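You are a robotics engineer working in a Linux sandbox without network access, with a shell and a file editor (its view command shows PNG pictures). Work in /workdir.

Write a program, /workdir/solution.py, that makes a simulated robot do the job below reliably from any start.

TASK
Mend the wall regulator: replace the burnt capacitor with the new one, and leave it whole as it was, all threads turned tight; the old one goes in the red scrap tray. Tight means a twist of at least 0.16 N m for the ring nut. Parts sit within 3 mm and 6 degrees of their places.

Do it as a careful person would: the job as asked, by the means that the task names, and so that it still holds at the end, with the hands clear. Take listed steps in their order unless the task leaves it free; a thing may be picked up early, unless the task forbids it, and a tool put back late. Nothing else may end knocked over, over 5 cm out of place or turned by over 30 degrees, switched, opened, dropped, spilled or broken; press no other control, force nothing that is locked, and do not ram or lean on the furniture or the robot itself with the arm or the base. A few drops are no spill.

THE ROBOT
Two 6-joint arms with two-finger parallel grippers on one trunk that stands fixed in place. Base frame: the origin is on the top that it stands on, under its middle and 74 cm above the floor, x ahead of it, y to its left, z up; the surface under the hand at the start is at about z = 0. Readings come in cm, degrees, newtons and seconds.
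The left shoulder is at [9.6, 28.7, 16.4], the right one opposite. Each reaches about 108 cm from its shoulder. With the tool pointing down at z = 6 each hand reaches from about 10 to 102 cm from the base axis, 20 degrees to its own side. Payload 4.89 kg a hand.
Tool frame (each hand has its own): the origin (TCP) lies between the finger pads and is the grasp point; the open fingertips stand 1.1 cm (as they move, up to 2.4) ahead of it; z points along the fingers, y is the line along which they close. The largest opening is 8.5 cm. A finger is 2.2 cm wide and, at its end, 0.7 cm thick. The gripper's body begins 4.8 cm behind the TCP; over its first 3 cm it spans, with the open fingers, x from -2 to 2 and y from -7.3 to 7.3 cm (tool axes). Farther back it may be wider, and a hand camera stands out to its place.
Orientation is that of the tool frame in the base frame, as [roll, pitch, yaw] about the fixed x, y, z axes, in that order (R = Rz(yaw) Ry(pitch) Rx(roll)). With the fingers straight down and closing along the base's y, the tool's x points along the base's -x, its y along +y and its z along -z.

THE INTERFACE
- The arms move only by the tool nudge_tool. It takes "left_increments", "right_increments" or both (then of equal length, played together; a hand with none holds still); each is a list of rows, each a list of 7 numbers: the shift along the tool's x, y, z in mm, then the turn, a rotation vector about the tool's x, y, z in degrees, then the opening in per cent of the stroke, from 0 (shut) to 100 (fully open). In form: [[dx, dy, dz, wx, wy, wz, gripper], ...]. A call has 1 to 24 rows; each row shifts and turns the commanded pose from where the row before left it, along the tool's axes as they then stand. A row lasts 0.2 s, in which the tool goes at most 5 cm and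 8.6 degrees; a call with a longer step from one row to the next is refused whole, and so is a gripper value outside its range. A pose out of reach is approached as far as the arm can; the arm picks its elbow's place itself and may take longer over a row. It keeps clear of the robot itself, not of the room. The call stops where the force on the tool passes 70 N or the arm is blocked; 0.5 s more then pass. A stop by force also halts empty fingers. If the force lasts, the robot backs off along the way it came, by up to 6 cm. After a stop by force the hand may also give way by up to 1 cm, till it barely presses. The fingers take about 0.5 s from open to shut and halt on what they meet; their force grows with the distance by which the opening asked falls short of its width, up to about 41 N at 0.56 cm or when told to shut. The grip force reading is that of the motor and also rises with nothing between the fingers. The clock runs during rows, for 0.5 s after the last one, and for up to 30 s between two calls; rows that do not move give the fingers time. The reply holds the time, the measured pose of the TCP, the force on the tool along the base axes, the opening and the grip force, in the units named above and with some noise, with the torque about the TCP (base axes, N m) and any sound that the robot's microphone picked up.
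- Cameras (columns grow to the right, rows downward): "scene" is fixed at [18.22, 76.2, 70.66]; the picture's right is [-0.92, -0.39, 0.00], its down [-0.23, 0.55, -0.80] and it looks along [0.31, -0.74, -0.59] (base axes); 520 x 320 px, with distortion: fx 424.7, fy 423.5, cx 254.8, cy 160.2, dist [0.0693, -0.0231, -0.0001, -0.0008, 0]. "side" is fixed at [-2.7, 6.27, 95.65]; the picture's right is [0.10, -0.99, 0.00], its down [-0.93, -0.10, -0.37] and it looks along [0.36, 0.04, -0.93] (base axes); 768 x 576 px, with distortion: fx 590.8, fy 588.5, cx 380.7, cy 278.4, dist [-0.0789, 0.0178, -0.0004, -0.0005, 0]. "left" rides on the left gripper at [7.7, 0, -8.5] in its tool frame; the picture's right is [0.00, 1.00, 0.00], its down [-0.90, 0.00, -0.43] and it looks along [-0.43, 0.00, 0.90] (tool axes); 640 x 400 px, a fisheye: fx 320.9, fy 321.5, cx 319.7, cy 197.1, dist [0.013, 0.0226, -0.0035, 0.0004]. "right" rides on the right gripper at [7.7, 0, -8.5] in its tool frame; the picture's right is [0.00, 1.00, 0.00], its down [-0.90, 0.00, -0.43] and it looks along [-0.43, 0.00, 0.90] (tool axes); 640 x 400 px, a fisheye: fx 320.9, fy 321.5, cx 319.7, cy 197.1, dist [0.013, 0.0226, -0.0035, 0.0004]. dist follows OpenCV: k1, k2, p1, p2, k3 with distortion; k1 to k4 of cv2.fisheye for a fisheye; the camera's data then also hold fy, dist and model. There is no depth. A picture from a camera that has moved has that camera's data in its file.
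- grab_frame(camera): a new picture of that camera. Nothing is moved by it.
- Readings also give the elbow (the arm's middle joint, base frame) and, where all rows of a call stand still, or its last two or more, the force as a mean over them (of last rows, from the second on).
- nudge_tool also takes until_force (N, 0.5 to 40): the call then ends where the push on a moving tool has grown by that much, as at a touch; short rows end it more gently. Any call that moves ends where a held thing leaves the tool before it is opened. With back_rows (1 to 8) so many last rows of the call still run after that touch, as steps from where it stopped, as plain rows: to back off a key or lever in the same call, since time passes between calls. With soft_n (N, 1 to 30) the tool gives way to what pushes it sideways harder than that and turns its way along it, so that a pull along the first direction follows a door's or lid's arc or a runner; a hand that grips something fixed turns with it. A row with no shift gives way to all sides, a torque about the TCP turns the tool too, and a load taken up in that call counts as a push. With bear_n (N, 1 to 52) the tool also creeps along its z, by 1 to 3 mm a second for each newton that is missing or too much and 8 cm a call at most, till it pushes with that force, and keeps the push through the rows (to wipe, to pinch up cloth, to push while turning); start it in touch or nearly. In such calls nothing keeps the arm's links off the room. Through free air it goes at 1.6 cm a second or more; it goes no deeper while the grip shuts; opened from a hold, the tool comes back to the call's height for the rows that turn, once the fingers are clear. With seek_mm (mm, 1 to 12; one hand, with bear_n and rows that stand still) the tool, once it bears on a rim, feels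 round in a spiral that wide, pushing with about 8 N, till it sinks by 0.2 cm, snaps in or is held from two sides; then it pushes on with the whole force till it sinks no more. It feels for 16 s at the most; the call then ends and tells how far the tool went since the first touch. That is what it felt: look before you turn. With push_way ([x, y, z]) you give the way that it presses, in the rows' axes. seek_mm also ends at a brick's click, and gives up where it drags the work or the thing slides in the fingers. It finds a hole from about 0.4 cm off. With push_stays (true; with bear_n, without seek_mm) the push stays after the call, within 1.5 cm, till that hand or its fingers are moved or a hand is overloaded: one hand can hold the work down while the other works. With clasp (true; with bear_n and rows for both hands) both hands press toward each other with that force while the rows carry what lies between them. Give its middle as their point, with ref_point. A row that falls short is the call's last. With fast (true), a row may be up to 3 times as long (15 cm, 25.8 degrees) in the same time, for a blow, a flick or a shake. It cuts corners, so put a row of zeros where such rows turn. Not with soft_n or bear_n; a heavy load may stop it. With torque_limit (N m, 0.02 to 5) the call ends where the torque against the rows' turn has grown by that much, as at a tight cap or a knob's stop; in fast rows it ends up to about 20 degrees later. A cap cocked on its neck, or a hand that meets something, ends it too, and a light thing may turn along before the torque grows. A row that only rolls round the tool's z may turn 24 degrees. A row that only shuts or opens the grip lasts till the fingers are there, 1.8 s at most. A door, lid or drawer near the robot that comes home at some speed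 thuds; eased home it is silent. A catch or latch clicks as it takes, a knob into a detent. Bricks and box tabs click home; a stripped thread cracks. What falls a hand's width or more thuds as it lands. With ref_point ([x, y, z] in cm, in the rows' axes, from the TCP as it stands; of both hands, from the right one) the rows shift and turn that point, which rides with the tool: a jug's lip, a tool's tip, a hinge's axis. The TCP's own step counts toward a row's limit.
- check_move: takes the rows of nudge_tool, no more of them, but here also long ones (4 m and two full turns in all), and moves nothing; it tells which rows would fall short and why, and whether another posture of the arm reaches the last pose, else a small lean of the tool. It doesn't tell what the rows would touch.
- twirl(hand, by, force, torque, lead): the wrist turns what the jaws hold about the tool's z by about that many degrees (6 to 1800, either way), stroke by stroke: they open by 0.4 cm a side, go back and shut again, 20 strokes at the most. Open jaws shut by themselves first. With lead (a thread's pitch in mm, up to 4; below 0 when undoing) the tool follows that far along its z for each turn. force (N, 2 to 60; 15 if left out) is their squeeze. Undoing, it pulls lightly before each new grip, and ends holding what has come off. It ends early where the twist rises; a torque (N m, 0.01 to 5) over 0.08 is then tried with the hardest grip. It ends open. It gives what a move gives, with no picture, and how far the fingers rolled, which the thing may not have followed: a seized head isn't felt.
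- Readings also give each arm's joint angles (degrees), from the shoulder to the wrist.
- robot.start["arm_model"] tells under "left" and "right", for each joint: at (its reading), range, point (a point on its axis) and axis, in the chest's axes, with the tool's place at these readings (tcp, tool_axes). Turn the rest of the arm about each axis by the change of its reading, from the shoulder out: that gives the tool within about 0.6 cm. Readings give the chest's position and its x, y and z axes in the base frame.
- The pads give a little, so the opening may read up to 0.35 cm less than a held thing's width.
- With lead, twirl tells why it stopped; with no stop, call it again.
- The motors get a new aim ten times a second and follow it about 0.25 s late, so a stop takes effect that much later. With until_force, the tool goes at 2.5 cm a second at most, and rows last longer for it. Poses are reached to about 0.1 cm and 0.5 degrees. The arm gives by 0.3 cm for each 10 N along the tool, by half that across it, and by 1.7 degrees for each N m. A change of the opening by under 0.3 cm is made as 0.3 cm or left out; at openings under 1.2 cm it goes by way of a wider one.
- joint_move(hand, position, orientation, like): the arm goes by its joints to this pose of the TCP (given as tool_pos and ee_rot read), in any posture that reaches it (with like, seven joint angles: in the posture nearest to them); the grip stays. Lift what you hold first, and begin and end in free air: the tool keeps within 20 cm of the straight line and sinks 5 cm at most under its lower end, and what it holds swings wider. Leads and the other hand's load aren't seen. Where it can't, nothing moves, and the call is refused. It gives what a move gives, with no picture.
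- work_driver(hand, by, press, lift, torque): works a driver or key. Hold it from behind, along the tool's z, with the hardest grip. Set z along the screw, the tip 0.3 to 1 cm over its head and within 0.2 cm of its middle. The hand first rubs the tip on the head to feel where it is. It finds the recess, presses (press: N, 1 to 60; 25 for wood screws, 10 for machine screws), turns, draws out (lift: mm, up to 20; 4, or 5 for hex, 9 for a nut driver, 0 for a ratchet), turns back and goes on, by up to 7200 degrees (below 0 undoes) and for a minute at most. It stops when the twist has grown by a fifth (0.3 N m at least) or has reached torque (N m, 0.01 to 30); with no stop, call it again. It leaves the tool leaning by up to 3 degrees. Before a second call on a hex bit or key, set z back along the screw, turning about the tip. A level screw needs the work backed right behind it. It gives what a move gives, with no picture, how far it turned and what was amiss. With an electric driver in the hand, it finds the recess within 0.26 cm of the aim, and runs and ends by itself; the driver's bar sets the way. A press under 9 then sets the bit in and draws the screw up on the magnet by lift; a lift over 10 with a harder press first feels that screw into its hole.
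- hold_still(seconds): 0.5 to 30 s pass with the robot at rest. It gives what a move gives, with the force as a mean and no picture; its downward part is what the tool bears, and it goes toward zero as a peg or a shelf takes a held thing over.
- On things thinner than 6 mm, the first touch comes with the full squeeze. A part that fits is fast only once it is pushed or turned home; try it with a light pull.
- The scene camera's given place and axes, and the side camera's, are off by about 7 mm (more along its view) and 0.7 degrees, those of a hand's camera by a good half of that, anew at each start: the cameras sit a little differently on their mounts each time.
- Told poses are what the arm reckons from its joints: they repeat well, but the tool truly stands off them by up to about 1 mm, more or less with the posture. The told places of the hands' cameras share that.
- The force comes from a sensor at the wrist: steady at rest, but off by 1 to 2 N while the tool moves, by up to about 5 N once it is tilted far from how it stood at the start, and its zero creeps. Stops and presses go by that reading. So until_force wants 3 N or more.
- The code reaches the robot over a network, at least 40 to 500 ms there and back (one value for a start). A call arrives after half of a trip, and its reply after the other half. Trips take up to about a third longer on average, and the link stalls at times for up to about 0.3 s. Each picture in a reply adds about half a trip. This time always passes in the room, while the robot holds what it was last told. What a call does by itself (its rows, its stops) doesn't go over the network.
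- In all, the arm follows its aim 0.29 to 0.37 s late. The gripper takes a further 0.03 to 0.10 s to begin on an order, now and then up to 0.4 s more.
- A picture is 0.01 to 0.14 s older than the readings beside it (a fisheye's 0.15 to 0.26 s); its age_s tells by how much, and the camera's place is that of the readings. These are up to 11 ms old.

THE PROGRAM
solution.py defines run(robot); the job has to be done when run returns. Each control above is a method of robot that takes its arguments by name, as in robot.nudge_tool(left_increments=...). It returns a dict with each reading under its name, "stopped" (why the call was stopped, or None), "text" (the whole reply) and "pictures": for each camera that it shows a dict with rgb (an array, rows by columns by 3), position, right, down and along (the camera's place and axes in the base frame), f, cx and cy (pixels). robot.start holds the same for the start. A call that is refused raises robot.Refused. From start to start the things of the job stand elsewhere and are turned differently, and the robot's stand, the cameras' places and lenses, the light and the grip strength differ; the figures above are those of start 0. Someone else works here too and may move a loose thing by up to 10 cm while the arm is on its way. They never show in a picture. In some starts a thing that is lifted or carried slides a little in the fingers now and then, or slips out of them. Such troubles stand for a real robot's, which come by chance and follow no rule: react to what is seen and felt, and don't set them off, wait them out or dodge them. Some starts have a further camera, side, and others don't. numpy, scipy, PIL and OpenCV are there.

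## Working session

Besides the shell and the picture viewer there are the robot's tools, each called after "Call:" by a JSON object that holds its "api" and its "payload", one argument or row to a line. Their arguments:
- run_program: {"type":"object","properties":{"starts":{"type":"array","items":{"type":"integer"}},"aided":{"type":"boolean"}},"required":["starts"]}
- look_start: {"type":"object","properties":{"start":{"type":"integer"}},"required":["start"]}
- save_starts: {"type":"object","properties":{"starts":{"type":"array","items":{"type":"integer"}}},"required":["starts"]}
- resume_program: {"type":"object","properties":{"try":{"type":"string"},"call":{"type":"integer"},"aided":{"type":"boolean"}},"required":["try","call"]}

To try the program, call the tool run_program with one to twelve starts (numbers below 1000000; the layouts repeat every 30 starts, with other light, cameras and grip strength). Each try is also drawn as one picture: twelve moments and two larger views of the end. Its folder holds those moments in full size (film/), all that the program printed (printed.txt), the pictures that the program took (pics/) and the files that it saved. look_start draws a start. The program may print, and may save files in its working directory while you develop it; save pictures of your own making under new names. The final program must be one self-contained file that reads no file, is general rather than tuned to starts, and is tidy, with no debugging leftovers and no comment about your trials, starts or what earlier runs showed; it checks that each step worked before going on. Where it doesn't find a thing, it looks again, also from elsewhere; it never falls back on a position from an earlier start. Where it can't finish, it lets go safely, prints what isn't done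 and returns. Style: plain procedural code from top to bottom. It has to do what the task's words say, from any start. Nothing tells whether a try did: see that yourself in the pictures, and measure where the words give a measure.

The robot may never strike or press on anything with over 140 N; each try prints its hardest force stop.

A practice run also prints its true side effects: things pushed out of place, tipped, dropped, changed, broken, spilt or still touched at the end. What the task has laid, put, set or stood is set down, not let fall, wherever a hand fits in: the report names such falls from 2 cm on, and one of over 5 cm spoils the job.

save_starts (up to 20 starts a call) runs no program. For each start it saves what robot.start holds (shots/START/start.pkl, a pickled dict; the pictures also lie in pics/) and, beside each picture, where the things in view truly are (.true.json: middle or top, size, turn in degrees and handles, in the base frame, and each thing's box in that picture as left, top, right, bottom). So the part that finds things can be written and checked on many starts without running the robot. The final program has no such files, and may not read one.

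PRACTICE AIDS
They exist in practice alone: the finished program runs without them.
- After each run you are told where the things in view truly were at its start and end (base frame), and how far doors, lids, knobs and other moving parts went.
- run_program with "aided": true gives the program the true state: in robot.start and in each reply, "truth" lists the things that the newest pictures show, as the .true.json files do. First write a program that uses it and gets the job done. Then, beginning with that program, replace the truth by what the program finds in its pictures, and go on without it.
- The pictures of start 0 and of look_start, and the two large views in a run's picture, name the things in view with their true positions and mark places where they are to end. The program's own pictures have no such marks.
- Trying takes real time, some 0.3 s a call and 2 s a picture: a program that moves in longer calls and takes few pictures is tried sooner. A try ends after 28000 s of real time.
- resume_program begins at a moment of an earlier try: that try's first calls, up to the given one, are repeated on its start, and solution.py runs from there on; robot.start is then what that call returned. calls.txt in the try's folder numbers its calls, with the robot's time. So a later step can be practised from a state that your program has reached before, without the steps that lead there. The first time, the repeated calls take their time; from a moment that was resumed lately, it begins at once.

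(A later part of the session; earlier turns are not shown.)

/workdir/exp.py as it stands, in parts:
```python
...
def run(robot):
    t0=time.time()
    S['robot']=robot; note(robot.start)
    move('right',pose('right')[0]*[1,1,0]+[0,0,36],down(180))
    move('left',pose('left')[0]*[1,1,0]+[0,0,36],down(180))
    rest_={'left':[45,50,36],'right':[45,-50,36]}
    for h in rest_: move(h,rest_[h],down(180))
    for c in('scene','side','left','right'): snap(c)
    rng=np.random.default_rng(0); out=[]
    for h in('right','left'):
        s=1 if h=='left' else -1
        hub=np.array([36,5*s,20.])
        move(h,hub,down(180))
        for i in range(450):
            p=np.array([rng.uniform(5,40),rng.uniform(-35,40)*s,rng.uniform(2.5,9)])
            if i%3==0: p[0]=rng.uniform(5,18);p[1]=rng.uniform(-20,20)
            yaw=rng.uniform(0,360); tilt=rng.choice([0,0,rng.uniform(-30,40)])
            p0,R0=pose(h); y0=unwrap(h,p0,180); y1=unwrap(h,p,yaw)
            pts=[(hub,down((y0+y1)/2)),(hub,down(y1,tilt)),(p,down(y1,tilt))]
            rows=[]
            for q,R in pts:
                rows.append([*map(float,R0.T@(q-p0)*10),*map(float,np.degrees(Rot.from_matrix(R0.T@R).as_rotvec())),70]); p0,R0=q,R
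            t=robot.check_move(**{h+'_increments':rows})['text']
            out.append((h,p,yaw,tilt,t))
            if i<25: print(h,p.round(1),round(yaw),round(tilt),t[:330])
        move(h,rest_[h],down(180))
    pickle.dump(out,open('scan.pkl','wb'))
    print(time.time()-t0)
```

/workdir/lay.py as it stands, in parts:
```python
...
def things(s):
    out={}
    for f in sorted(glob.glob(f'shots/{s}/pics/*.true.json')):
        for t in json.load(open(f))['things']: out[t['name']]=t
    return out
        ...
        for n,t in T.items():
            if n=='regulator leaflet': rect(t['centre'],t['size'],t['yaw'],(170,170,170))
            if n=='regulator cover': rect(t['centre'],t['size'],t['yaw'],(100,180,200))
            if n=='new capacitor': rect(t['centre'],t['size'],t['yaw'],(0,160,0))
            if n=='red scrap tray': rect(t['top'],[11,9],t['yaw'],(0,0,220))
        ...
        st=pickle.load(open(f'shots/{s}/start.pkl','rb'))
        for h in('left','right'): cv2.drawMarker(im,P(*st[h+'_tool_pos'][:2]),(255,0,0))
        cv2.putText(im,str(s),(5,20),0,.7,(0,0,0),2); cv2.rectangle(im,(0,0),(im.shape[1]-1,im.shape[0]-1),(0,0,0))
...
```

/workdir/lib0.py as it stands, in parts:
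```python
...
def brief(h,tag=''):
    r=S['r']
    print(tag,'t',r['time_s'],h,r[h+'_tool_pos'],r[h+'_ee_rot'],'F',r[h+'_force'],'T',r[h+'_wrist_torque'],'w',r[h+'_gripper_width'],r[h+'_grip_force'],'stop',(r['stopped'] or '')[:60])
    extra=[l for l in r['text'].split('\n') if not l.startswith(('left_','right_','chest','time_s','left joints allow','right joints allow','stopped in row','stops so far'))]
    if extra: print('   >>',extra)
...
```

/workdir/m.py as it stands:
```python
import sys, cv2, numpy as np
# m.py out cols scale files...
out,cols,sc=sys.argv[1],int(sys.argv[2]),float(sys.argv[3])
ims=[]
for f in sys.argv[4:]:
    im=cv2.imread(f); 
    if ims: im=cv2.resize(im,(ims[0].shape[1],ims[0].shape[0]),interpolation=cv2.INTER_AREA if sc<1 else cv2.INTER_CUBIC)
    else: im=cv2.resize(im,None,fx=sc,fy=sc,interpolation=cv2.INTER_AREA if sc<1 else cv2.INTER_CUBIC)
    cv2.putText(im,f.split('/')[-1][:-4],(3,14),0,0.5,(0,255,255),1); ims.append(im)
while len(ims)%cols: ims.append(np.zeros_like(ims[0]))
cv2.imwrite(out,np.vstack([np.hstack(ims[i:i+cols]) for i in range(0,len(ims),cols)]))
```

View /workdir/v/a.png

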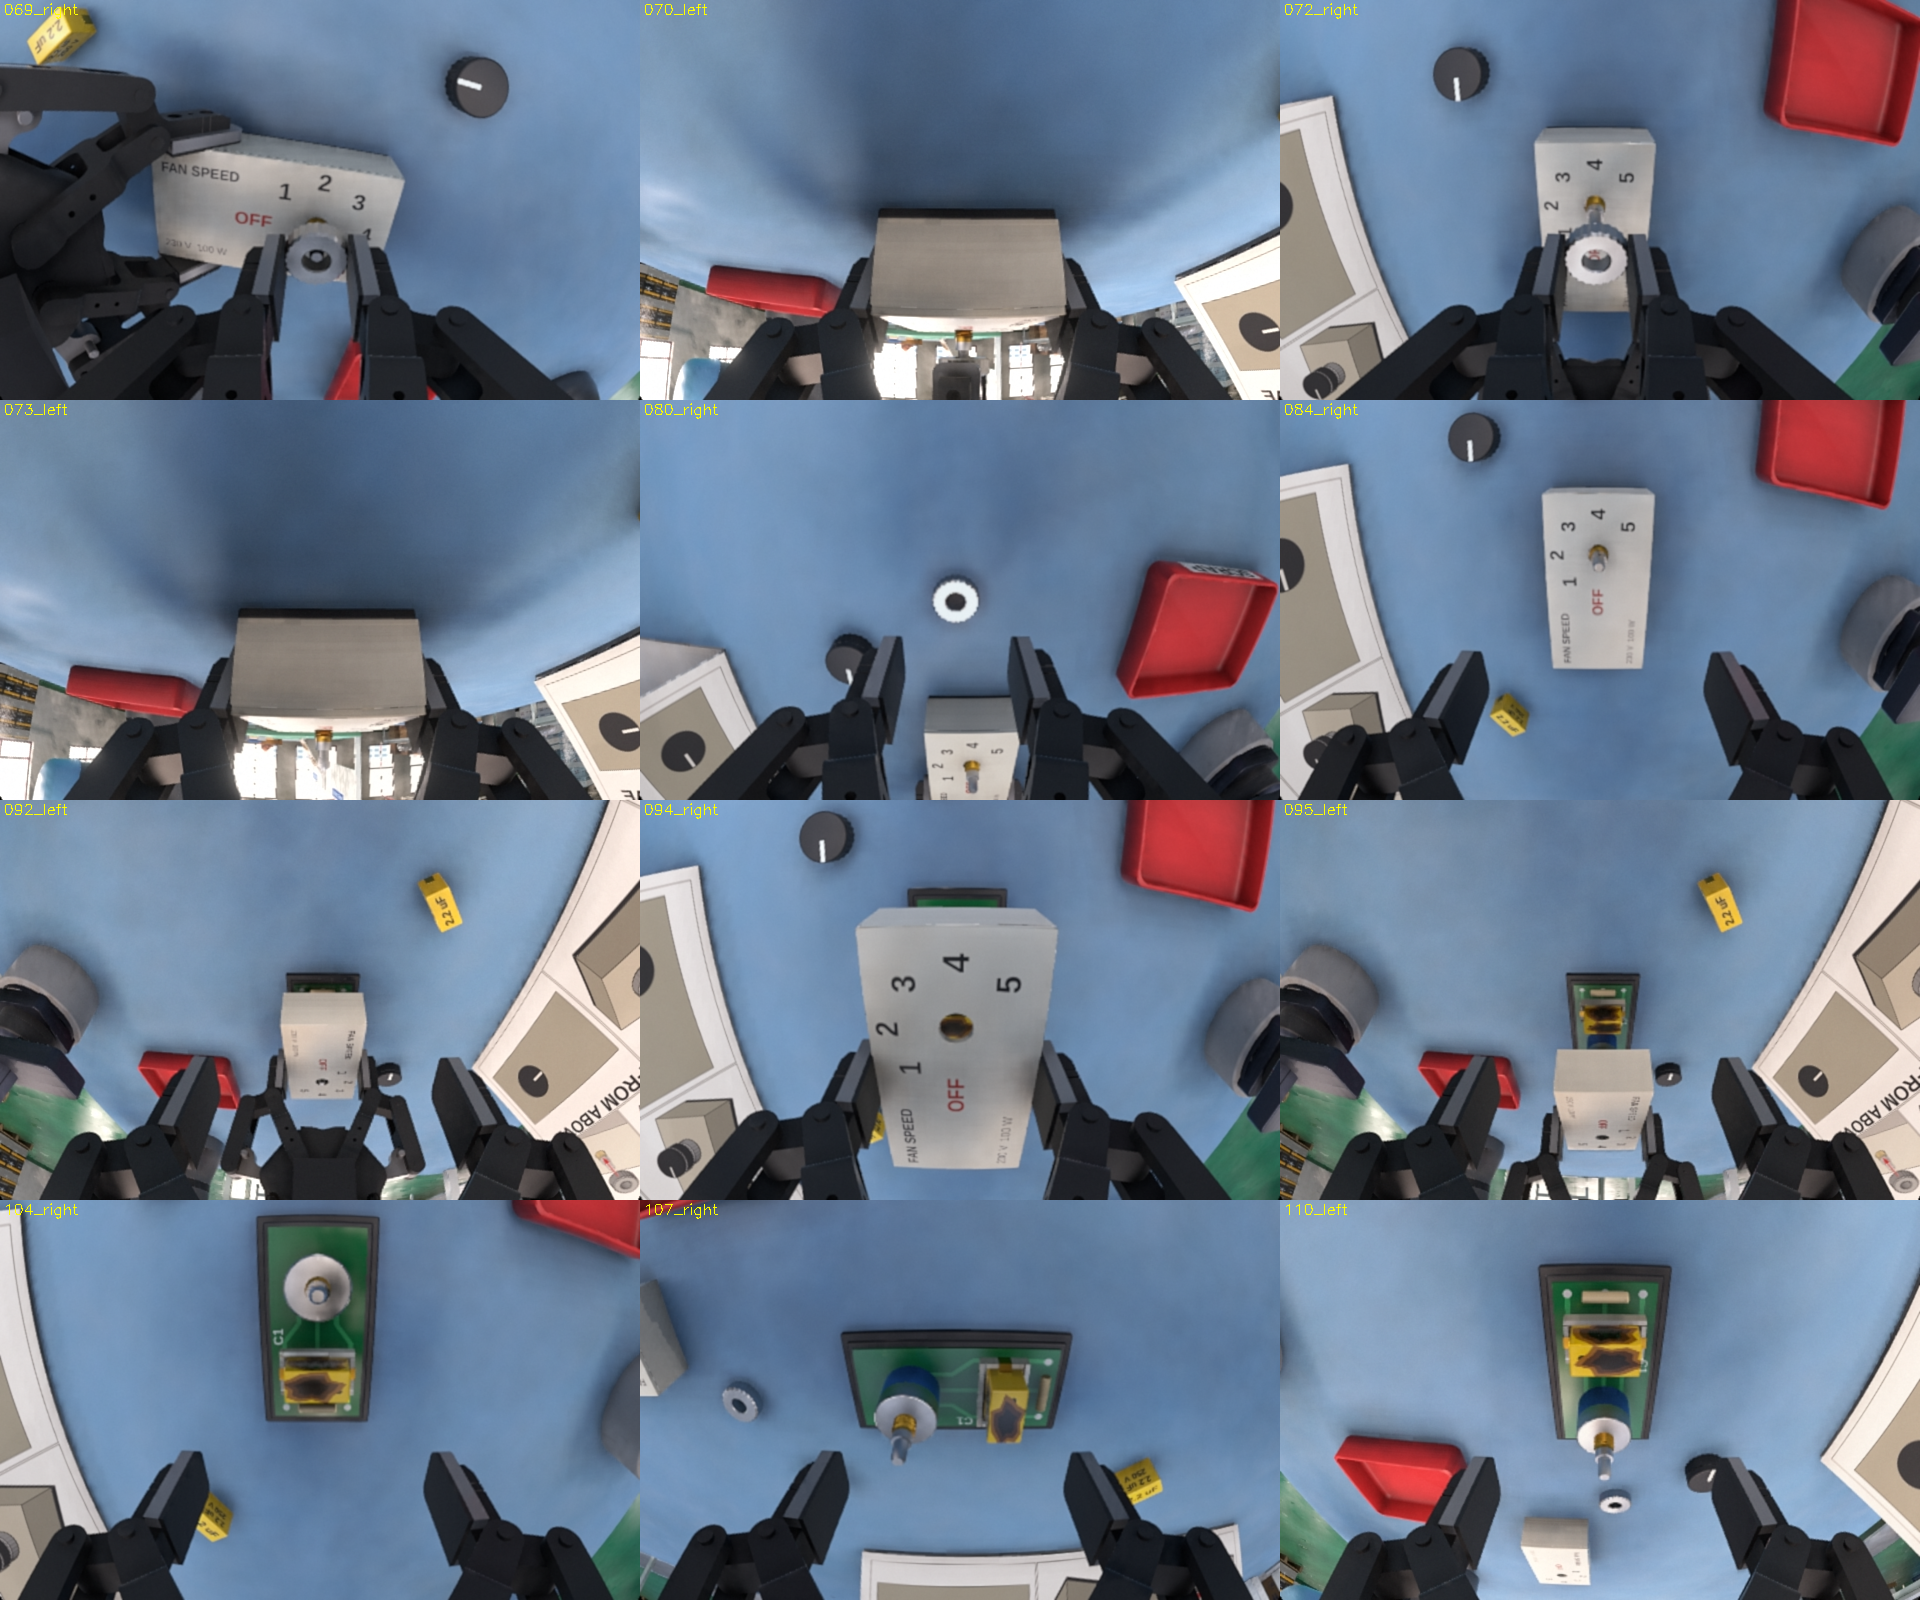

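```bash
cd /workdir; cat > crop.py <<'EOF'
import cv2,numpy as np,glob,json,sys
ims=[]
for f,(x,y) in [('runs/010_start29/pics/092_left.png',(440,100)),('runs/010_start29/pics/069_right.png',(60,45)),('runs/010_start29/pics/107_right.png',(500,280)),('runs/010_start29/pics/107_right.png',(365,200)),('runs/010_start29/pics/110_left.png',(325,145)),('runs/010_start29/pics/107_right.png',(100,200))]:
    im=cv2.imread(f); c=cv2.getRectSubPix(im,(100,100),(x,y)); ims.append(cv2.resize(c,None,fx=4,fy=4,interpolation=cv2.INTER_CUBIC))
a=np.vstack([np.hstack(ims[:3]),np.hstack(ims[3:])])
cv2.imwrite('v/a.png',a)
EOF
python3 crop.py; python3 m.py v/b.png 6 0.5 $(for s in $(seq 0 29); do echo shots/$s/pics/000_right.png; done); ls runs/013_start29/pics runs/014_start29/pics | grep png | tr '\n' ' '
```

```text
114_right.png 117_left.png 172_left.png 176_left.png 178_left.png 209_left.png 214_left.png 217_left.png 221_left.png 224_left.png 228_right.png 232_right.png 235_right.png 242_right.png 
```

View /workdir/v/a.png

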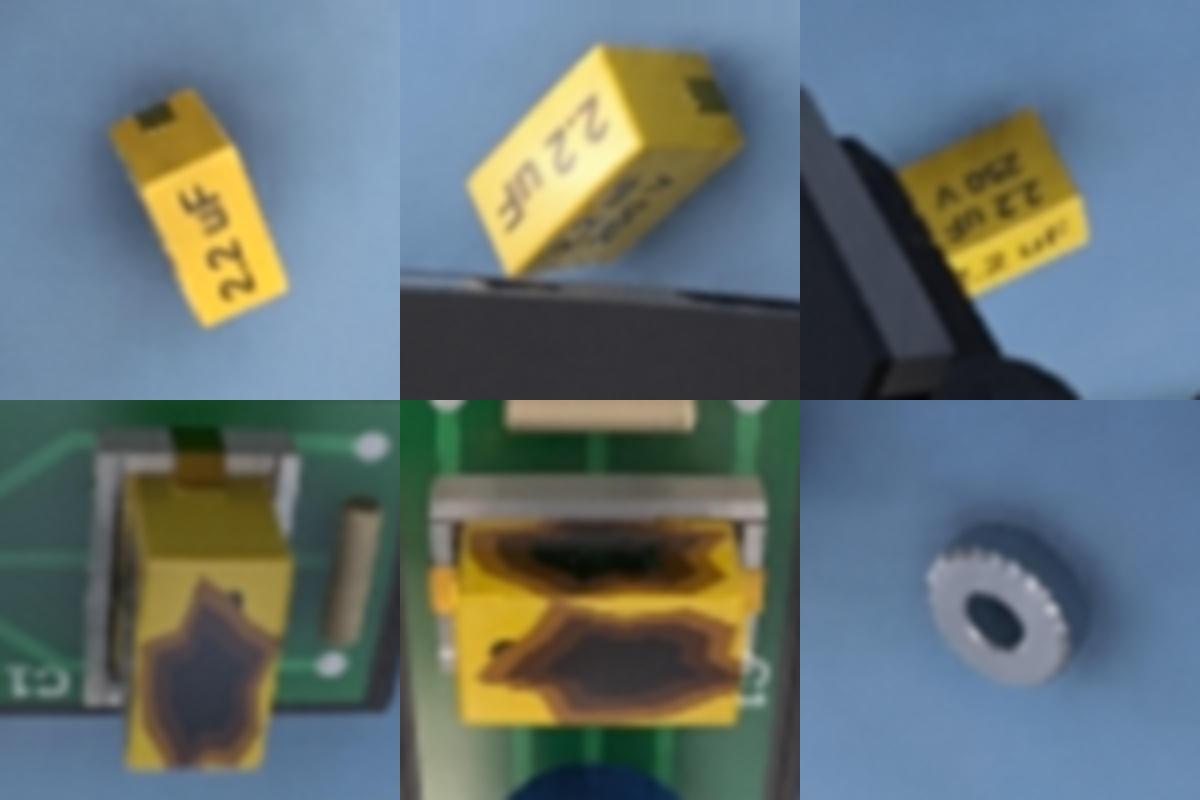

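View /workdir/v/b.png

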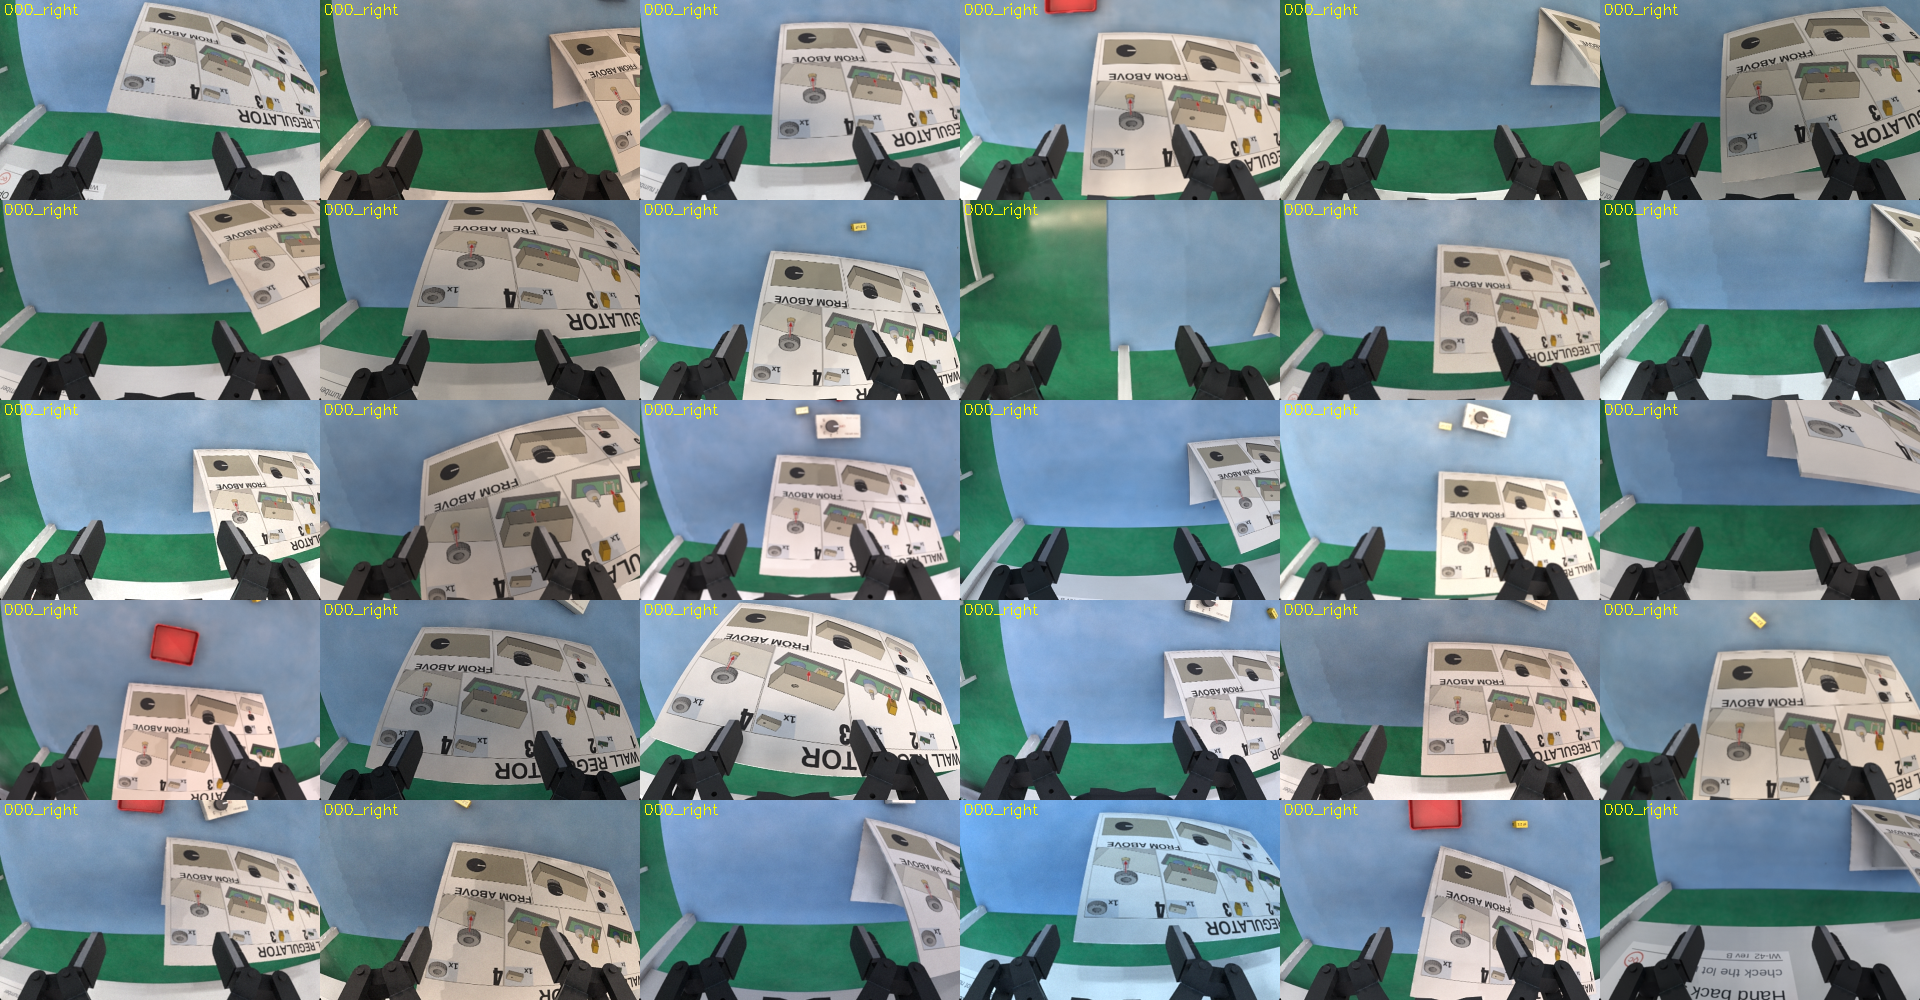

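```bash
mkdir -p /workdir/src; cd /workdir/src; cat > a_head.py <<'EOF'
"""Mend the wall regulator: exchange its burnt capacitor and leave it whole.

Lengths are in cm and angles in degrees, in the robot's base frame.
A thing's place is (x, y, z of its underside, yaw); the regulator's yaw points from its middle
to its shaft. A hand's pose is (x, y, z, yaw, tilt): the hand's camera lies towards the yaw,
the fingers close across it, and the tilt leans the hand's body over to the camera's side.
"""
import cv2
import numpy as np
from scipy import ndimage, optimize
from scipy.spatial.transform import Rotation

UP = np.array([0.0, 0.0, 1.0])
SIDE = {"left": 1, "right": -1}
OTHER = {"left": "right", "right": "left"}
REST = {hand: np.array([46.0, 28.6 * side, 46, 180, 0]) for hand, side in SIDE.items()}
OVERVIEW = {"left": np.array([31.0, 20, 35, 180, -25]), "right": np.array([31.0, -10, 35, 180, -25])}
HOVER = 10.5      # at this height of the TCP the fingers clear everything that lies on the bench
STROKE = 8.53     # the jaws' full opening

SIZE = {"regulator": (11.1, 5.9, 3.5), "cover": (11.1, 5.9, 3.1), "tray": (11.0, 9.0, 2.5),
        "knob": (3.0, 3.0, 1.6), "nut": (2.6, 2.6, 0.9),
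        "new capacitor": (1.6, 3.0, 2.2), "burnt capacitor": (1.6, 3.0, 2.2)}
# Where a part sits in the regulator: how far along it from its middle, and how high.
SEAT = {"knob": (2.2, 4.6), "nut": (2.2, 3.5), "cover": (0.0, 0.4),
        "new capacitor": (-2.2, 0.8), "burnt capacitor": (-2.2, 0.8)}
# How far above a thing's underside the fingertips end when they hold it.
TIP_HEIGHT = {"regulator": 1.5, "cover": 1.5, "knob": 0.3, "nut": 0.25,
              "new capacitor": 1.1, "burnt capacitor": 1.1}
KNOB_TOP = 6.2
THREAD_LENGTH = 0.9
THREAD_PITCH = 0.15
TIGHT = 0.28      # N m on the ring nut

CELL = 0.5        # the bench map's cell
CORNER = np.array([-4.0, -50.0])
GRID = CORNER + CELL * np.stack(np.mgrid[0:140, 0:210], axis=-1)

job = {}          # the robot, its last reading, the bench map, the hands' roles, the regulator's own place
places = {}       # where each loose thing lies
fitted = set()    # the parts that are in the regulator now
jaws = {}         # the opening that each hand was last told
held = {}         # the thing that each hand carries
mounts = {}       # corrections to the hand cameras' told places


class Mishap(Exception):
    """A step did not work; it can be tried again."""


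# ---------------------------------------------------------------- geometry

def wrap(angle, period=360):
    return (angle + period / 2) % period - period / 2


def turned(points, yaw):
    """Points turned about the vertical."""
    cos, sin = np.cos(np.radians(yaw)), np.sin(np.radians(yaw))
    points = np.array(points, float)
    points[..., :2] = points[..., :2] @ np.array([[cos, sin], [-sin, cos]])
    return points


def along(place, distance, height):
    """The place that lies so far along a thing from its middle, at this height."""
    return np.array([*(place[:2] + turned([distance, 0], place[3])), height, place[3]])


def seat_of(part):
    return along(places["regulator"], *SEAT[part])


def at_height(pose, height):
    return np.array([pose[0], pose[1], height, *pose[3:]])


def gap_to(name, points):
    """How far points of the bench are from a thing's footprint."""
    local = turned(np.asarray(points)[..., :2] - places[name][:2], -places[name][3])
    return np.linalg.norm(np.maximum(np.abs(local) - np.array(SIZE[name][:2]) / 2, 0), axis=-1)


def top_of(name):
    return KNOB_TOP if name == "regulator" else places[name][2] + SIZE[name][2]


def cells(points):
    """Index into the bench map for these points."""
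    index = np.rint((np.asarray(points)[..., :2] - CORNER) / CELL).astype(int)
    index = np.clip(index, 0, np.array(GRID.shape[:2]) - 1)
    return index[..., 0], index[..., 1]


def room_without(name):
    """Map of the distance to the nearest thing on the bench other than this one."""
    room = ndimage.distance_transform_edt(job["bare"]) * CELL
    for other in places:
        if other != name:
            room = np.minimum(room, gap_to(other, GRID))
    return room


def tool_axes(pose):
    cos, sin = np.cos(np.radians(pose[3:5])), np.sin(np.radians(pose[3:5]))
    return np.array([[cos[0] * cos[1], sin[0], -cos[0] * sin[1]],
                     [sin[0] * cos[1], -cos[0], -sin[0] * sin[1]],
                     [-sin[1], 0, -cos[1]]])


def tip_reach(width):
    """How far the fingertips stand ahead of the TCP at this opening."""
    return np.interp(width, [2.6, 3.0, 5.9, STROKE], [2.4, 2.37, 1.93, 1.1])


def grasp_width(name, turn):
    return SIZE[name][1 if turn % 180 == 0 else 0]


def grasp_pose(name, place, turn, tilt):
    """The pose that holds a thing at this place, the hand turned against it and tilted so."""
    pose = np.array([0.0, 0.0, 0.0, place[3] + turn, tilt])
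    lean = np.radians(abs(tilt))
    pads = max(TIP_HEIGHT[name] + 0.6, 0.2 + 0.6 * np.cos(lean) + 1.1 * np.sin(lean))
    pose[:3] = place[:3] + pads * UP - (tip_reach(grasp_width(name, turn)) - 0.6) * tool_axes(pose)[:, 2]
    return pose


def steadying_pose(place, part):
    """The pose that pinches the regulator from its far end while the other hand works on a part."""
    return np.array([*along(place, 1.2 if part == "knob" else -3.6, 2.7)[:3], place[3] + 180, 38])


# ---------------------------------------------------------------- the arms' shape and their ways

# Balls that cover a hand, in its tool axes: fingers, knuckles, camera, palm and the last link.
HAND_BALLS = np.array([[0, 3.5, 0, 1.8], [0, -3.5, 0, 1.8], [0, 4.5, -6, 2.8], [0, -4.5, -6, 2.8],
                       [7.7, 0, -8.5, 2.5], [0, 0, -8.5, 3.8], [0, 0, -13, 4.0], [0, 0, -18.5, 4.0],
                       [0, 0, -24.2, 4.5]])
MAST_BALLS = np.array([[0, 0, 1, 6.5], [0, 0, 6, 6.5]] + [[0, 0, z, 2.8] for z in range(12, 70, 3)])


def arm_heading(hand, pose):
    """The direction of the arm's plane, and the distance from its foot to its wrist."""
    reach = (pose[:3] - 24.2 * tool_axes(pose)[:, 2])[:2] - [6, 42 * SIDE[hand]]
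    span = np.hypot(*reach)
    return np.degrees(np.arctan2(reach[1], reach[0]) + SIDE[hand] * np.arcsin(min(1, 13.4 / span))), span


def arm_shape(hand, pose):
    """Balls (x, y, z, radius) over the arm from its fingers to its foot, and how far its joints can still go."""
    axes = tool_axes(pose)
    heading, span = arm_heading(hand, pose)
    ahead, across = turned([[1, 0, 0], [0, 1, 0]], heading)
    inward = -SIDE[hand] * across
    balls = np.column_stack([pose[:3] + HAND_BALLS[:, :3] @ axes.T, HAND_BALLS[:, 3]])
    back = np.cross(across, axes[:, 2])
    back /= np.linalg.norm(back)
    wrist = balls[-1, :3] + 10 * back
    forearm = wrist - 12.7 * inward
    hip = np.array([6, 42 * SIDE[hand], 16.4])
    out, rise = (forearm - hip) @ ahead, forearm[2] - hip[2]
    length = np.hypot(out, rise)
    slope = np.arctan2(rise, out) + np.arccos(np.clip((42.5 ** 2 + length ** 2 - 39.2 ** 2) / (85 * length), -1, 1))
    upper = 42.5 * (np.cos(slope) * ahead + np.sin(slope) * UP)
    links = [[*wrist, 4.5]]
    links += [[*(forearm + share * (hip + upper - forearm)), 4.5] for share in (0, 0.2, 0.4, 0.6, 0.8, 1)]
    links += [[*(hip + 13.8 * inward + share * upper), radius]
              for share, radius in ((1, 6.5), (0.8, 6), (0.6, 6), (0.4, 7), (0.2, 8.5), (0, 9.5))]
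    links += [[*hip, 9.5], [*(hip - 12 * UP), 9.5]]
    roll = np.degrees(np.arccos(np.clip(back @ axes[:, 0], -1, 1)))
    return np.vstack([balls, links]), min(span - 24, 79 - length, (168 - roll) / 3)


def gaps(balls, others):
    return np.linalg.norm(balls[:, None, :3] - others[:, :3], axis=2) - balls[:, 3:] - others[:, 3]


def clearance(hand, pose, partner, hands_meet=False):
    """The least room that the arm has to its limits, the robot, the other arm's balls and tall things."""
    balls, slack = arm_shape(hand, pose)
    between = gaps(balls[:-2], partner)
    if hands_meet:
        between[:8, :8] = np.inf
    front = balls[:13]
    layer = np.clip(np.rint(front[:, 2]).astype(int), 0, job["tall"].shape[2] - 1)
    tall = job["tall"][(*cells(front), layer)] - front[:, 3] - 1.2
    return min(slack, between.min(), tall.min(), 62 - front[:, 0].max(),
               gaps(balls[:7], balls[-5:]).min(), gaps(balls[:-3], MAST_BALLS).min())


def partner_of(hand):
    """The other arm's balls: where it steadies the regulator, else at rest."""
    other = OTHER[hand]
    return arm_shape(other, pose_of(other) if job["steadying"] == other else REST[other])[0]


def unwound(hand, pose):
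    """The pose with its yaw counted from the last joint's stop, so that turning never crosses the stop."""
    heading = arm_heading(hand, pose)[0]
    return np.array([*pose[:3], heading + (pose[3] - heading) % 360, pose[4]])


def subdivide(corners, step, turn=8):
    """Poses along straight legs, at most so far and so many degrees apart."""
    poses = []
    for start, end in zip(corners, corners[1:]):
        count = np.ceil(max(np.linalg.norm(end[:3] - start[:3]) / step, np.linalg.norm(end[3:] - start[3:]) / turn))
        poses += [start + (end - start) * share for share in np.arange(1, count + 1) / max(count, 1)]
    return poses


def route(hand, start, goal, floor):
    """Corners of the clearest simple way that keeps the TCP above the floor, and its clearance."""
    partner = partner_of(hand)
    start, goal = unwound(hand, start), unwound(hand, goal)
    first, last = at_height(start, max(start[2], floor)), at_height(goal, max(goal[2], floor))
    top = max(first[2], last[2])
    ways = [[first, last], [at_height(first, top), at_height(last, top)]]
    for height in (min(first[2], last[2]), top, max(top, 35)):
        for x, y in ((first[0], first[1]), (last[0], last[1]), (24, 0), (20, 8), (20, -8), (32, 12), (32, -12)):
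            middle = [np.array([x, y, height, *pose[3:]]) for pose in (first, last)]
            ways.append([first, at_height(first, max(first[2], height)), *middle,
                         at_height(last, max(last[2], height)), last])
    enough = min(0.5, clearance(hand, start, partner), clearance(hand, goal, partner)) - 0.4
    best = None, -np.inf
    for way in ways:
        way = [start, *way, goal]
        least = np.inf
        for pose in subdivide(way, 3, 15):
            least = min(least, clearance(hand, pose, partner))
            if least <= best[1]:
                break
        if least >= enough:
            return way, least
        if least > best[1]:
            best = way, least
    return best


# ---------------------------------------------------------------- moving

def reading(hand, name):
    return job["reading"][f"{hand}_{name}"]


def measured(hand):
    axes = Rotation.from_euler("xyz", reading(hand, "ee_rot"), degrees=True).as_matrix()
    return np.array(reading(hand, "tool_pos"), float), axes


def pose_of(hand):
    tcp, axes = measured(hand)
    angles = np.degrees([np.arctan2(axes[0, 1], -axes[1, 1]), np.arctan2(-axes[2, 0], -axes[2, 2])])
    return unwound(hand, np.array([*tcp, *angles]))


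def row(hand, shift=(0, 0, 0), turn=(0, 0, 0)):
    return [float(value) for value in (*np.multiply(shift, 10), *turn, min(100, 100 * jaws[hand] / STROKE))]


def rows_through(hand, poses):
    tcp, axes = measured(hand)
    rows = []
    for pose in poses:
        turn = Rotation.from_matrix(axes.T @ tool_axes(pose)).as_rotvec(degrees=True)
        rows.append(row(hand, axes.T @ (pose[:3] - tcp), turn))
        tcp, axes = pose[:3], tool_axes(pose)
    return rows


def within_reach(hand, corners):
    """Whether the robot itself finds every leg of this way possible."""
    rows = rows_through(hand, subdivide(corners, 100, 90))
    return len(rows) <= 24 and "fall short" not in job["robot"].check_move(**{hand + "_increments": rows})["text"]


def nudge(hand, rows, **options):
    """Play rows. Returns the reply; a lost load or an unforeseen stop is a mishap."""
    reply = job["reading"]
    for first in range(0, len(rows), 24):
        reply = job["reading"] = job["robot"].nudge_tool(**{hand + "_increments": rows[first:first + 24]}, **options)
        if hand in held and ("left the tool" in reply["text"] or reading(hand, "gripper_width") < 1):
            name = held.pop(hand)
            places[name] = np.array([*pose_of(hand)[:2], 0, pose_of(hand)[3] - job["grasp"][0]])
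            raise Mishap(f"the {name} slipped out of the {hand} hand")
        if "out of reach" in reply["text"] or (reply["stopped"] and not options):
            raise Mishap(f"the {hand} hand fell short: {reply['stopped'] or 'out of reach'}")
        if reply["stopped"]:
            break
    return reply


def glide(hand, corners, step=4.5, settle=0, **options):
    poses = subdivide([pose_of(hand)] + [unwound(hand, corner) for corner in corners], step)
    return nudge(hand, rows_through(hand, poses) + [row(hand)] * settle, **options)


def feel_down(hand, goal, gentle=0.0):
    """Go to the goal, its last stretch more slowly; stop and return True at a touch."""
    above = at_height(goal, min(goal[2] + gentle, max(pose_of(hand)[2], goal[2])))
    poses = subdivide([pose_of(hand), unwound(hand, above)], 1.0, 4)
    poses += subdivide([unwound(hand, above), unwound(hand, goal)], 0.2)
    return bool(nudge(hand, rows_through(hand, poses), until_force=5)["stopped"])


def set_jaws(hand, width):
    jaws[hand] = min(width, STROKE)
    nudge(hand, [row(hand)])
    return reading(hand, "gripper_width")


def rest(hand):
    if np.linalg.norm(pose_of(hand)[:3] - REST[hand][:3]) > 1:
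        glide(hand, route(hand, pose_of(hand), REST[hand], HOVER)[0][1:])


def make_way_for(hand):
    if job["steadying"] != OTHER[hand]:
        rest(OTHER[hand])


def travel(hand, goal, settle=0):
    """Move the empty hand over everything to a pose in free air."""
    make_way_for(hand)
    way, room = route(hand, pose_of(hand), goal, HOVER)
    if room < -2:
        raise Mishap(f"there is no clear way for the {hand} hand")
    glide(hand, way[1:], settle=settle)


def close_on(hand, pose, width, what, spare=1.6):
    """Bring the open fingers down round something of this width and shut them on it."""
    jaws[hand] = min(width + spare, STROKE)
    travel(hand, at_height(pose, max(HOVER, pose[2] + 2)))
    if feel_down(hand, pose) and pose_of(hand)[2] > pose[2] + 0.3:
        raise Mishap(f"the fingers met something above the {what}")
    if abs(set_jaws(hand, 0) - width) > 0.35:
        raise Mishap(f"the fingers did not close on the {what}")


def let_go(hand, spare=1.6):
    """Open the fingers a little and draw them straight up."""
    held.pop(hand, None)
    if jaws[hand] == 0:
        set_jaws(hand, reading(hand, "gripper_width") + spare)
    if job["steadying"] == hand:
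        job["steadying"] = None
    if pose_of(hand)[2] < HOVER - 0.5:
        glide(hand, [at_height(pose_of(hand), HOVER)], step=2)


def carry(hand, goal, above=0.8):
    """Carry the held thing to just above the goal, no higher than the things on the way ask for."""
    name = held[hand]
    flat = grasp_pose(name, np.zeros(4), *job["grasp"])[2]
    start = pose_of(hand)
    way = route(hand, at_height(start, flat + 1), at_height(goal, flat + 1), flat + 1)[0]
    poses = np.array([way[0]] + subdivide(way, 1.5))
    radius = max(np.hypot(*SIZE[name][:2]) / 2, grasp_width(name, job["grasp"][0]) / 2 + 1.5)
    floor = np.full(len(poses), flat + 0.8)
    for other in places:
        over = gap_to(other, poses) < radius + 2.5 + abs(goal[4]) / 15
        floor[over] = np.maximum(floor[over], flat + top_of(other) + 0.8)
    poses[:, 2] = np.maximum(poses[:, 2], floor)
    poses[0, 2], poses[-1, 2] = max(poses[0, 2], start[2] + 0.8), max(poses[-1, 2], goal[2] + above)
    glide(hand, [at_height(start, poses[0, 2])], step=1.5, until_force=12)
    if pose_of(hand)[2] < poses[0, 2] - 0.5:
        raise Mishap(f"the {name} does not come free")
    glide(hand, poses[1:], step=2)


def set_down(hand, place):
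    """Carry the held thing to a place, lower it till it stands, and let go."""
    name = held[hand]
    goal = grasp_pose(name, place, *job["grasp"])
    carry(hand, goal)
    if not feel_down(hand, at_height(goal, goal[2] - 0.5), gentle=1.2):
        feel_down(hand, at_height(goal, goal[2] - 1.5), gentle=1.0)
    places[name] = np.array(place, float)
    let_go(hand)

EOF
cat > c_plan.py <<'EOF'

# ---------------------------------------------------------------- looking for things

def viewpoints(hand, place, yaw, heights):
    """Poses from which the hand's camera shows a place, the handiest first."""
    partner = partner_of(hand)
    for height in heights:
        for turn in (0, 30, -30, 60, -60, 90, -90, 130, -130, 180):
            for back, aside in ((2.5, 0), (6, 0), (3, 5), (3, -5), (-2, 0)):
                pose = np.array([*(place[:2] - turned([back, aside], yaw + turn)), height, yaw + turn, 0])
                if clearance(hand, pose, partner) > 0.3:
                    yield pose


def view_from(hand, poses):
    """A picture from the first of these poses that the hand can get to, or None."""
    make_way_for(hand)
    for _, pose in zip(range(12), poses):
        way, room = route(hand, pose_of(hand), pose, HOVER)
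        if room > -0.5 and within_reach(hand, way):
            if hand not in held and jaws[hand] < 4:
                jaws[hand] = 4.6
            glide(hand, way[1:], settle=2)
            return take_view(hand)
    return None


def look(hand, name, yaw):
    """Find a thing from close by: where it was last, then from other sides, then from high above."""
    for turn, height in ((0, HOVER), (0, HOVER), (100, 17), (-100, 24), (None, None), (0, HOVER), (100, HOVER)):
        if turn is None:
            for view in overview():
                notice(view, name)
            continue
        aim = places[name].copy()
        view = view_from(hand, viewpoints(hand, aim, yaw + turn, (height, height + 7, height + 14)))
        if view and notice(view, name):
            if height == HOVER and np.linalg.norm(places[name][:2] - aim[:2]) < 3:
                return view
            return look(hand, name, yaw)
    raise Mishap(f"the {name} is not to be seen")


def overview():
    """Pictures of the whole bench, one from each hand that is free."""
    views = []
    for hand in SIDE:
        if job["steadying"] != hand:
            jaws[hand] = STROKE
            views.append(view_from(hand, [OVERVIEW[hand]]))
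    return [view for view in views if view]


def survey():
    """Raise the hands, find the regulator, the new capacitor and the tray, and map the bench."""
    for hand in sorted(SIDE, key=lambda hand: abs(pose_of(hand)[1])):
        glide(hand, [at_height(pose_of(hand), REST[hand][2]), REST[hand]])
    views = overview()
    wanted = ("regulator", "tray", "new capacitor")
    for x, y in ((24, 5), (36, 5), (26, -16), (30, 22), (None, None)):
        for name in wanted:
            for view in views:
                if name not in places:
                    notice(view, name)
        missing = [name for name in wanted if name not in places]
        if not missing:
            return map_bench(views)
        if x is not None:
            view = view_from("left" if y > 0 else "right", [np.array([x, y, 31.0, 180, -25])])
            views += [view] if view else []
    raise Mishap("not found on the bench: " + ", ".join(missing))


def calibrate(hand):
    """Correct the told place of a hand's camera from pictures of the regulator from several sides."""
    views = [look(hand, "regulator", places["regulator"][3])]
    for turn, height in ((-100, HOVER), (-45, 17), (45, 14), (100, HOVER)):
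        place = places["regulator"]
        views.append(view_from(hand, viewpoints(hand, place, place[3] + turn, (height, height + 5))))
    fit_mount([view for view in views if view])


# ---------------------------------------------------------------- choosing places and grasps

def needs_room(name):
    """Discs (how far along the thing, radius) that a thing and the fingers round it take up."""
    return ((-3, 5.2), (0, 6), (3, 5.2)) if name in ("regulator", "cover") else ((0, 5.5),)


def free_places(name, yaws, near):
    """Places on the bare bench with room for a thing, the nearest first."""
    room = room_without(name)
    points = GRID[::3, ::3].reshape(-1, 2)
    found = []
    for yaw in yaws:
        spare = np.min([room[cells(points + turned([shift, 0], yaw))] - radius for shift, radius in needs_room(name)], 0)
        found += [[x, y, 0, yaw] for x, y in points[(spare > 0) & (points[:, 0] > 10)]]
    found = np.array(found).reshape(-1, 4)
    cost = np.linalg.norm(found[:, :2] - near[:2], axis=1) + np.abs(wrap(found[:, 3] - near[3])) / 20
    return found[np.argsort(cost)]


def fingers_fit(name, pose, width):
    """Whether the open fingers come down clear of all other things."""
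    across = tool_axes(pose)[:, 1] * (width / 2 + 1.2)
    middle = pose[:3] + tool_axes(pose)[:, 2] * tip_reach(width)
    tips = np.array([middle + across, middle - across])
    return all(gap_to(other, tips).min() > 1.2 or gap_to(other, middle) == 0 or top_of(other) < middle[2]
               for other in places if other != name)


def plan_grasp(name, source, targets, hands, tilts=(0,), turns=None):
    """A hand, a grasp (turn, tilt) and the first of the targets to which these can bring a thing."""
    if turns is None:
        turns = range(0, 360, 30 if name in ("knob", "nut") else 180 if name in ("regulator", "cover") else 90)
    options = []
    for hand in hands:
        partner = partner_of(hand)
        for turn in turns:
            for tilt in tilts:
                pick = grasp_pose(name, source, turn, tilt)
                room = min(clearance(hand, pose, partner, True) for pose in (pick, at_height(pick, HOVER)))
                if room < -1.5 or (name not in fitted and not fingers_fit(name, pick, grasp_width(name, turn))):
                    continue
                best = -np.inf
                for rank, target in enumerate(targets[:150]):
                    put = grasp_pose(name, target, turn, tilt)
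                    both = min(room, *(clearance(hand, pose, partner) for pose in (put, at_height(put, HOVER))))
                    if both > best + 0.3 and both > -1.5:
                        best = both
                        swing = sum(abs(unwound(hand, a)[3] - unwound(hand, b)[3])
                                    for a, b in ((pose_of(hand), pick), (pick, put)))
                        cost = -3 * min(both, 1.5) + abs(tilt) / 10 + swing / 120 + rank / 50 + hands.index(hand)
                        options.append((cost, hand, (turn, tilt), target, pick, put))
                    if both >= min(room, 1.5):
                        break
    for _, hand, grasp, target, pick, put in sorted(options, key=lambda option: option[0])[:12]:
        make_way_for(hand)
        there = route(hand, pose_of(hand), pick, HOVER)[0]
        onward = route(hand, pick, put, max(pick[2], put[2]) + 1)[0]
        if within_reach(hand, there + onward[1:]):
            return hand, grasp, target
    return None


def site_room(place):
    """The least clearance of both arms over the two-handed work on a regulator at this place."""
    holder = "left" if wrap(place[3]) < 0 else "right"
    worker = OTHER[holder]
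    nut = along(place, *SEAT["nut"])
    work = [("knob", grasp_pose("knob", along(place, *SEAT["knob"]), 0, 20))]
    work += [("nut", grasp_pose("nut", nut, turn, 0)) for turn in (0, -84, 84)]
    least = np.inf
    for part, pose in work:
        hold = steadying_pose(place, part)
        if part == "nut" and abs(wrap(pose[3] - place[3]) - unwound(worker, pose)[3]
                                 + unwound(worker, work[1][1])[3]) > 1:
            return -np.inf
        for height in (0, 9):
            least = min(least, clearance(holder, at_height(hold, hold[2] + height), arm_shape(worker, pose)[0], True),
                        clearance(worker, at_height(pose, pose[2] + height), arm_shape(holder, hold)[0], True))
            if least < 0:
                return least
    return least


def work_sites():
    """Places where both hands can work on the regulator, the nearest to its own place first."""
    place = places["regulator"]
    room = room_without("regulator")
    candidates = list(free_places("regulator", [*range(-135, -44, 15), *range(45, 136, 15)], place))
    if all(room[cells(along(place, shift, 0))] > radius for shift, radius in needs_room("regulator")):
        if site_room(place) > 1.5:
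            return []
    good, tight = [], []
    for candidate in candidates:
        if 16 < candidate[0] < 46 and abs(candidate[1]) < 26:
            spare = site_room(candidate)
            if spare > 0:
                (good if spare > 2 else tight).append(candidate)
        if len(good) >= 25:
            break
    if not good + tight:
        raise Mishap("there is no place where both hands can work")
    return good + tight

EOF
cat > d_steps.py <<'EOF'

# ---------------------------------------------------------------- handling things

def take(hand, name, place, grasp):
    close_on(hand, grasp_pose(name, place, *grasp), grasp_width(name, grasp[0]), name,
             spare=1.2 if name in fitted and name != "cover" else 2.0)
    lift_off(hand, name, grasp)


def lift_off(hand, name, grasp):
    held[hand], job["grasp"] = name, grasp
    places.pop(name, None)
    fitted.discard(name)


def fetch(name, targets, hands, tilts=(0,)):
    """Look at a loose thing and pick it up. Returns the hand and the target, or None if no grasp serves."""
    for _ in range(3):
        plan = plan_grasp(name, places[name], targets(), hands, tilts)
        if not plan:
            return None
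        hand, (turn, _), _ = plan
        look(hand, name, places[name][3] + turn)
        plan = plan_grasp(name, places[name], targets(), [hand], tilts)
        if plan:
            take(hand, name, places[name], plan[1])
            return hand, plan[2]
    return None


def bring(name, targets):
    """Bring a loose thing to the first of the targets that a hand can serve."""
    fetched = fetch(name, targets, [job["worker"], OTHER[job["worker"]]], (0, 20, -20, 35, -35))
    if not fetched:
        raise Mishap(f"no hand can move the {name}")
    set_down(*fetched)


def parking(name, yaw):
    """Free places near the regulator where the working hand can take a part up again from above."""
    hand, site = job["worker"], places["regulator"]
    partner = arm_shape(OTHER[hand], steadying_pose(site, "nut"))[0]
    found = []
    for place in free_places(name, [yaw], along(site, 5, 0)):
        poses = [grasp_pose(name, np.array([*place[:3], site[3]]), turn, 0) for turn in (0, 45, -45)]
        if all(clearance(hand, at_height(pose, height), partner) > 1 for pose in poses for height in (pose[2], HOVER)):
            found.append(place)
            if len(found) == 20:
                break
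    return found


def park(hand):
    """Set the held part down beside the regulator."""
    name, partner = held[hand], partner_of(hand)
    spots = [place for turn in (0, 45, -45, 90, -90)
             for place in parking(name, pose_of(hand)[3] - job["grasp"][0] + turn)[:8]]
    for place in spots:
        goal = grasp_pose(name, place, *job["grasp"])
        if min(clearance(hand, goal, partner), clearance(hand, at_height(goal, HOVER), partner)) > 0.5:
            return set_down(hand, place)
    raise Mishap(f"there is no room to put the {name} down")


def steady(part):
    """Pinch the regulator with the other hand for work on a part."""
    hand = OTHER[job["worker"]]
    pose = steadying_pose(places["regulator"], part)
    if job["steadying"] == hand:
        set_jaws(hand, SIZE["regulator"][1] + 1.4)
        if feel_down(hand, pose) or abs(set_jaws(hand, 0) - SIZE["regulator"][1]) > 0.35:
            raise Mishap("the regulator could not be held")
    else:
        close_on(hand, pose, SIZE["regulator"][1], "regulator")
        job["steadying"] = hand


def look_at_regulator():
    look(job["worker"], "regulator", places["regulator"][3])


def insert(hand, target):
    """Lower the held part onto its seat; where it stops short, feel for the way in."""
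    name = held[hand]
    goal = grasp_pose(name, target, *job["grasp"])
    carry(hand, goal)
    feel_down(hand, at_height(goal, goal[2] - 0.4), gentle=2.2)
    for _ in range(2):
        if pose_of(hand)[2] > goal[2] + 0.25:
            nudge(hand, [row(hand)] * 3, bear_n=8, seek_mm=4)
    if abs(pose_of(hand)[2] - goal[2]) > 0.25:
        raise Mishap(f"the {name} stops {pose_of(hand)[2] - goal[2]:.1f} cm above its seat")


def press(hand, top, force):
    """Press on a top face with the shut fingertips. Returns the face's height and what was heard."""
    goal = np.array([*top[:2], top[2] + tip_reach(0), pose_of(hand)[3], 0])
    set_jaws(hand, 0)
    travel(hand, at_height(goal, max(HOVER, goal[2] + 1.5)))
    if not feel_down(hand, at_height(goal, goal[2] - 0.6), gentle=1.5):
        raise Mishap("there is nothing to press on")
    heard = nudge(hand, [row(hand)] * 8, bear_n=force)["text"]
    height = pose_of(hand)[2] - tip_reach(0)
    glide(hand, [at_height(goal, max(HOVER, goal[2] + 2))], step=2)
    jaws[hand] = 4.6
    return height, heard


def fit_part(name, target):
    """Pick a loose part up with the working hand and lower it onto its seat. The hand keeps hold."""
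    hand = job["worker"]
    fetched = fetch(name, lambda: [target()], [hand])
    if not fetched:
        bring(name, lambda: parking(name, places["regulator"][3]))
        look_at_regulator()
        fetched = fetch(name, lambda: [target()], [hand])
    if not fetched:
        raise Mishap(f"the {name} is out of the working hand's reach")
    insert(*fetched)


def wind(hand, degrees, step=24, **options):
    """Turn the held nut clockwise, following its thread."""
    count = int(np.ceil(abs(degrees) / step))
    rows = [row(hand, (0, 0, THREAD_PITCH * degrees / 360 / count), (0, 0, degrees / count))] * count
    return nudge(hand, rows, **options)


def regrip_nut(hand, yaw):
    """Open the fingers, roll the hand to this yaw and shut them on the nut again."""
    degrees = wrap(pose_of(hand)[3] - places["regulator"][3]) - wrap(yaw - places["regulator"][3])
    count = max(1, int(np.ceil(abs(degrees) / 24)))
    jaws[hand] = SIZE["nut"][0] + 1
    rows = [row(hand)] + [row(hand, turn=(0, 0, degrees / count))] * count + [row(hand)]
    jaws[hand] = 0
    nudge(hand, rows + [row(hand)])
    if abs(reading(hand, "gripper_width") - SIZE["nut"][0]) > 0.3:
        raise Mishap("the fingers lost the nut")


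def twist(hand):
    return reading(hand, "wrist_torque")[2]


# ---------------------------------------------------------------- the steps of the job

def move_to_work_site():
    job["worker"] = "left" if places["regulator"][1] > 0 else "right"
    if job["steadying"] is None and not any(view_is_close(hand) for hand in SIDE):
        pass
    sites = work_sites()
    if sites:
        fetched = fetch("regulator", work_sites, list(SIDE), (0, 20, -20, 35, -35))
    job["worker"] = "right" if wrap(places["regulator"][3]) < 0 else "left"

EOF
```

```text
(no output)
```

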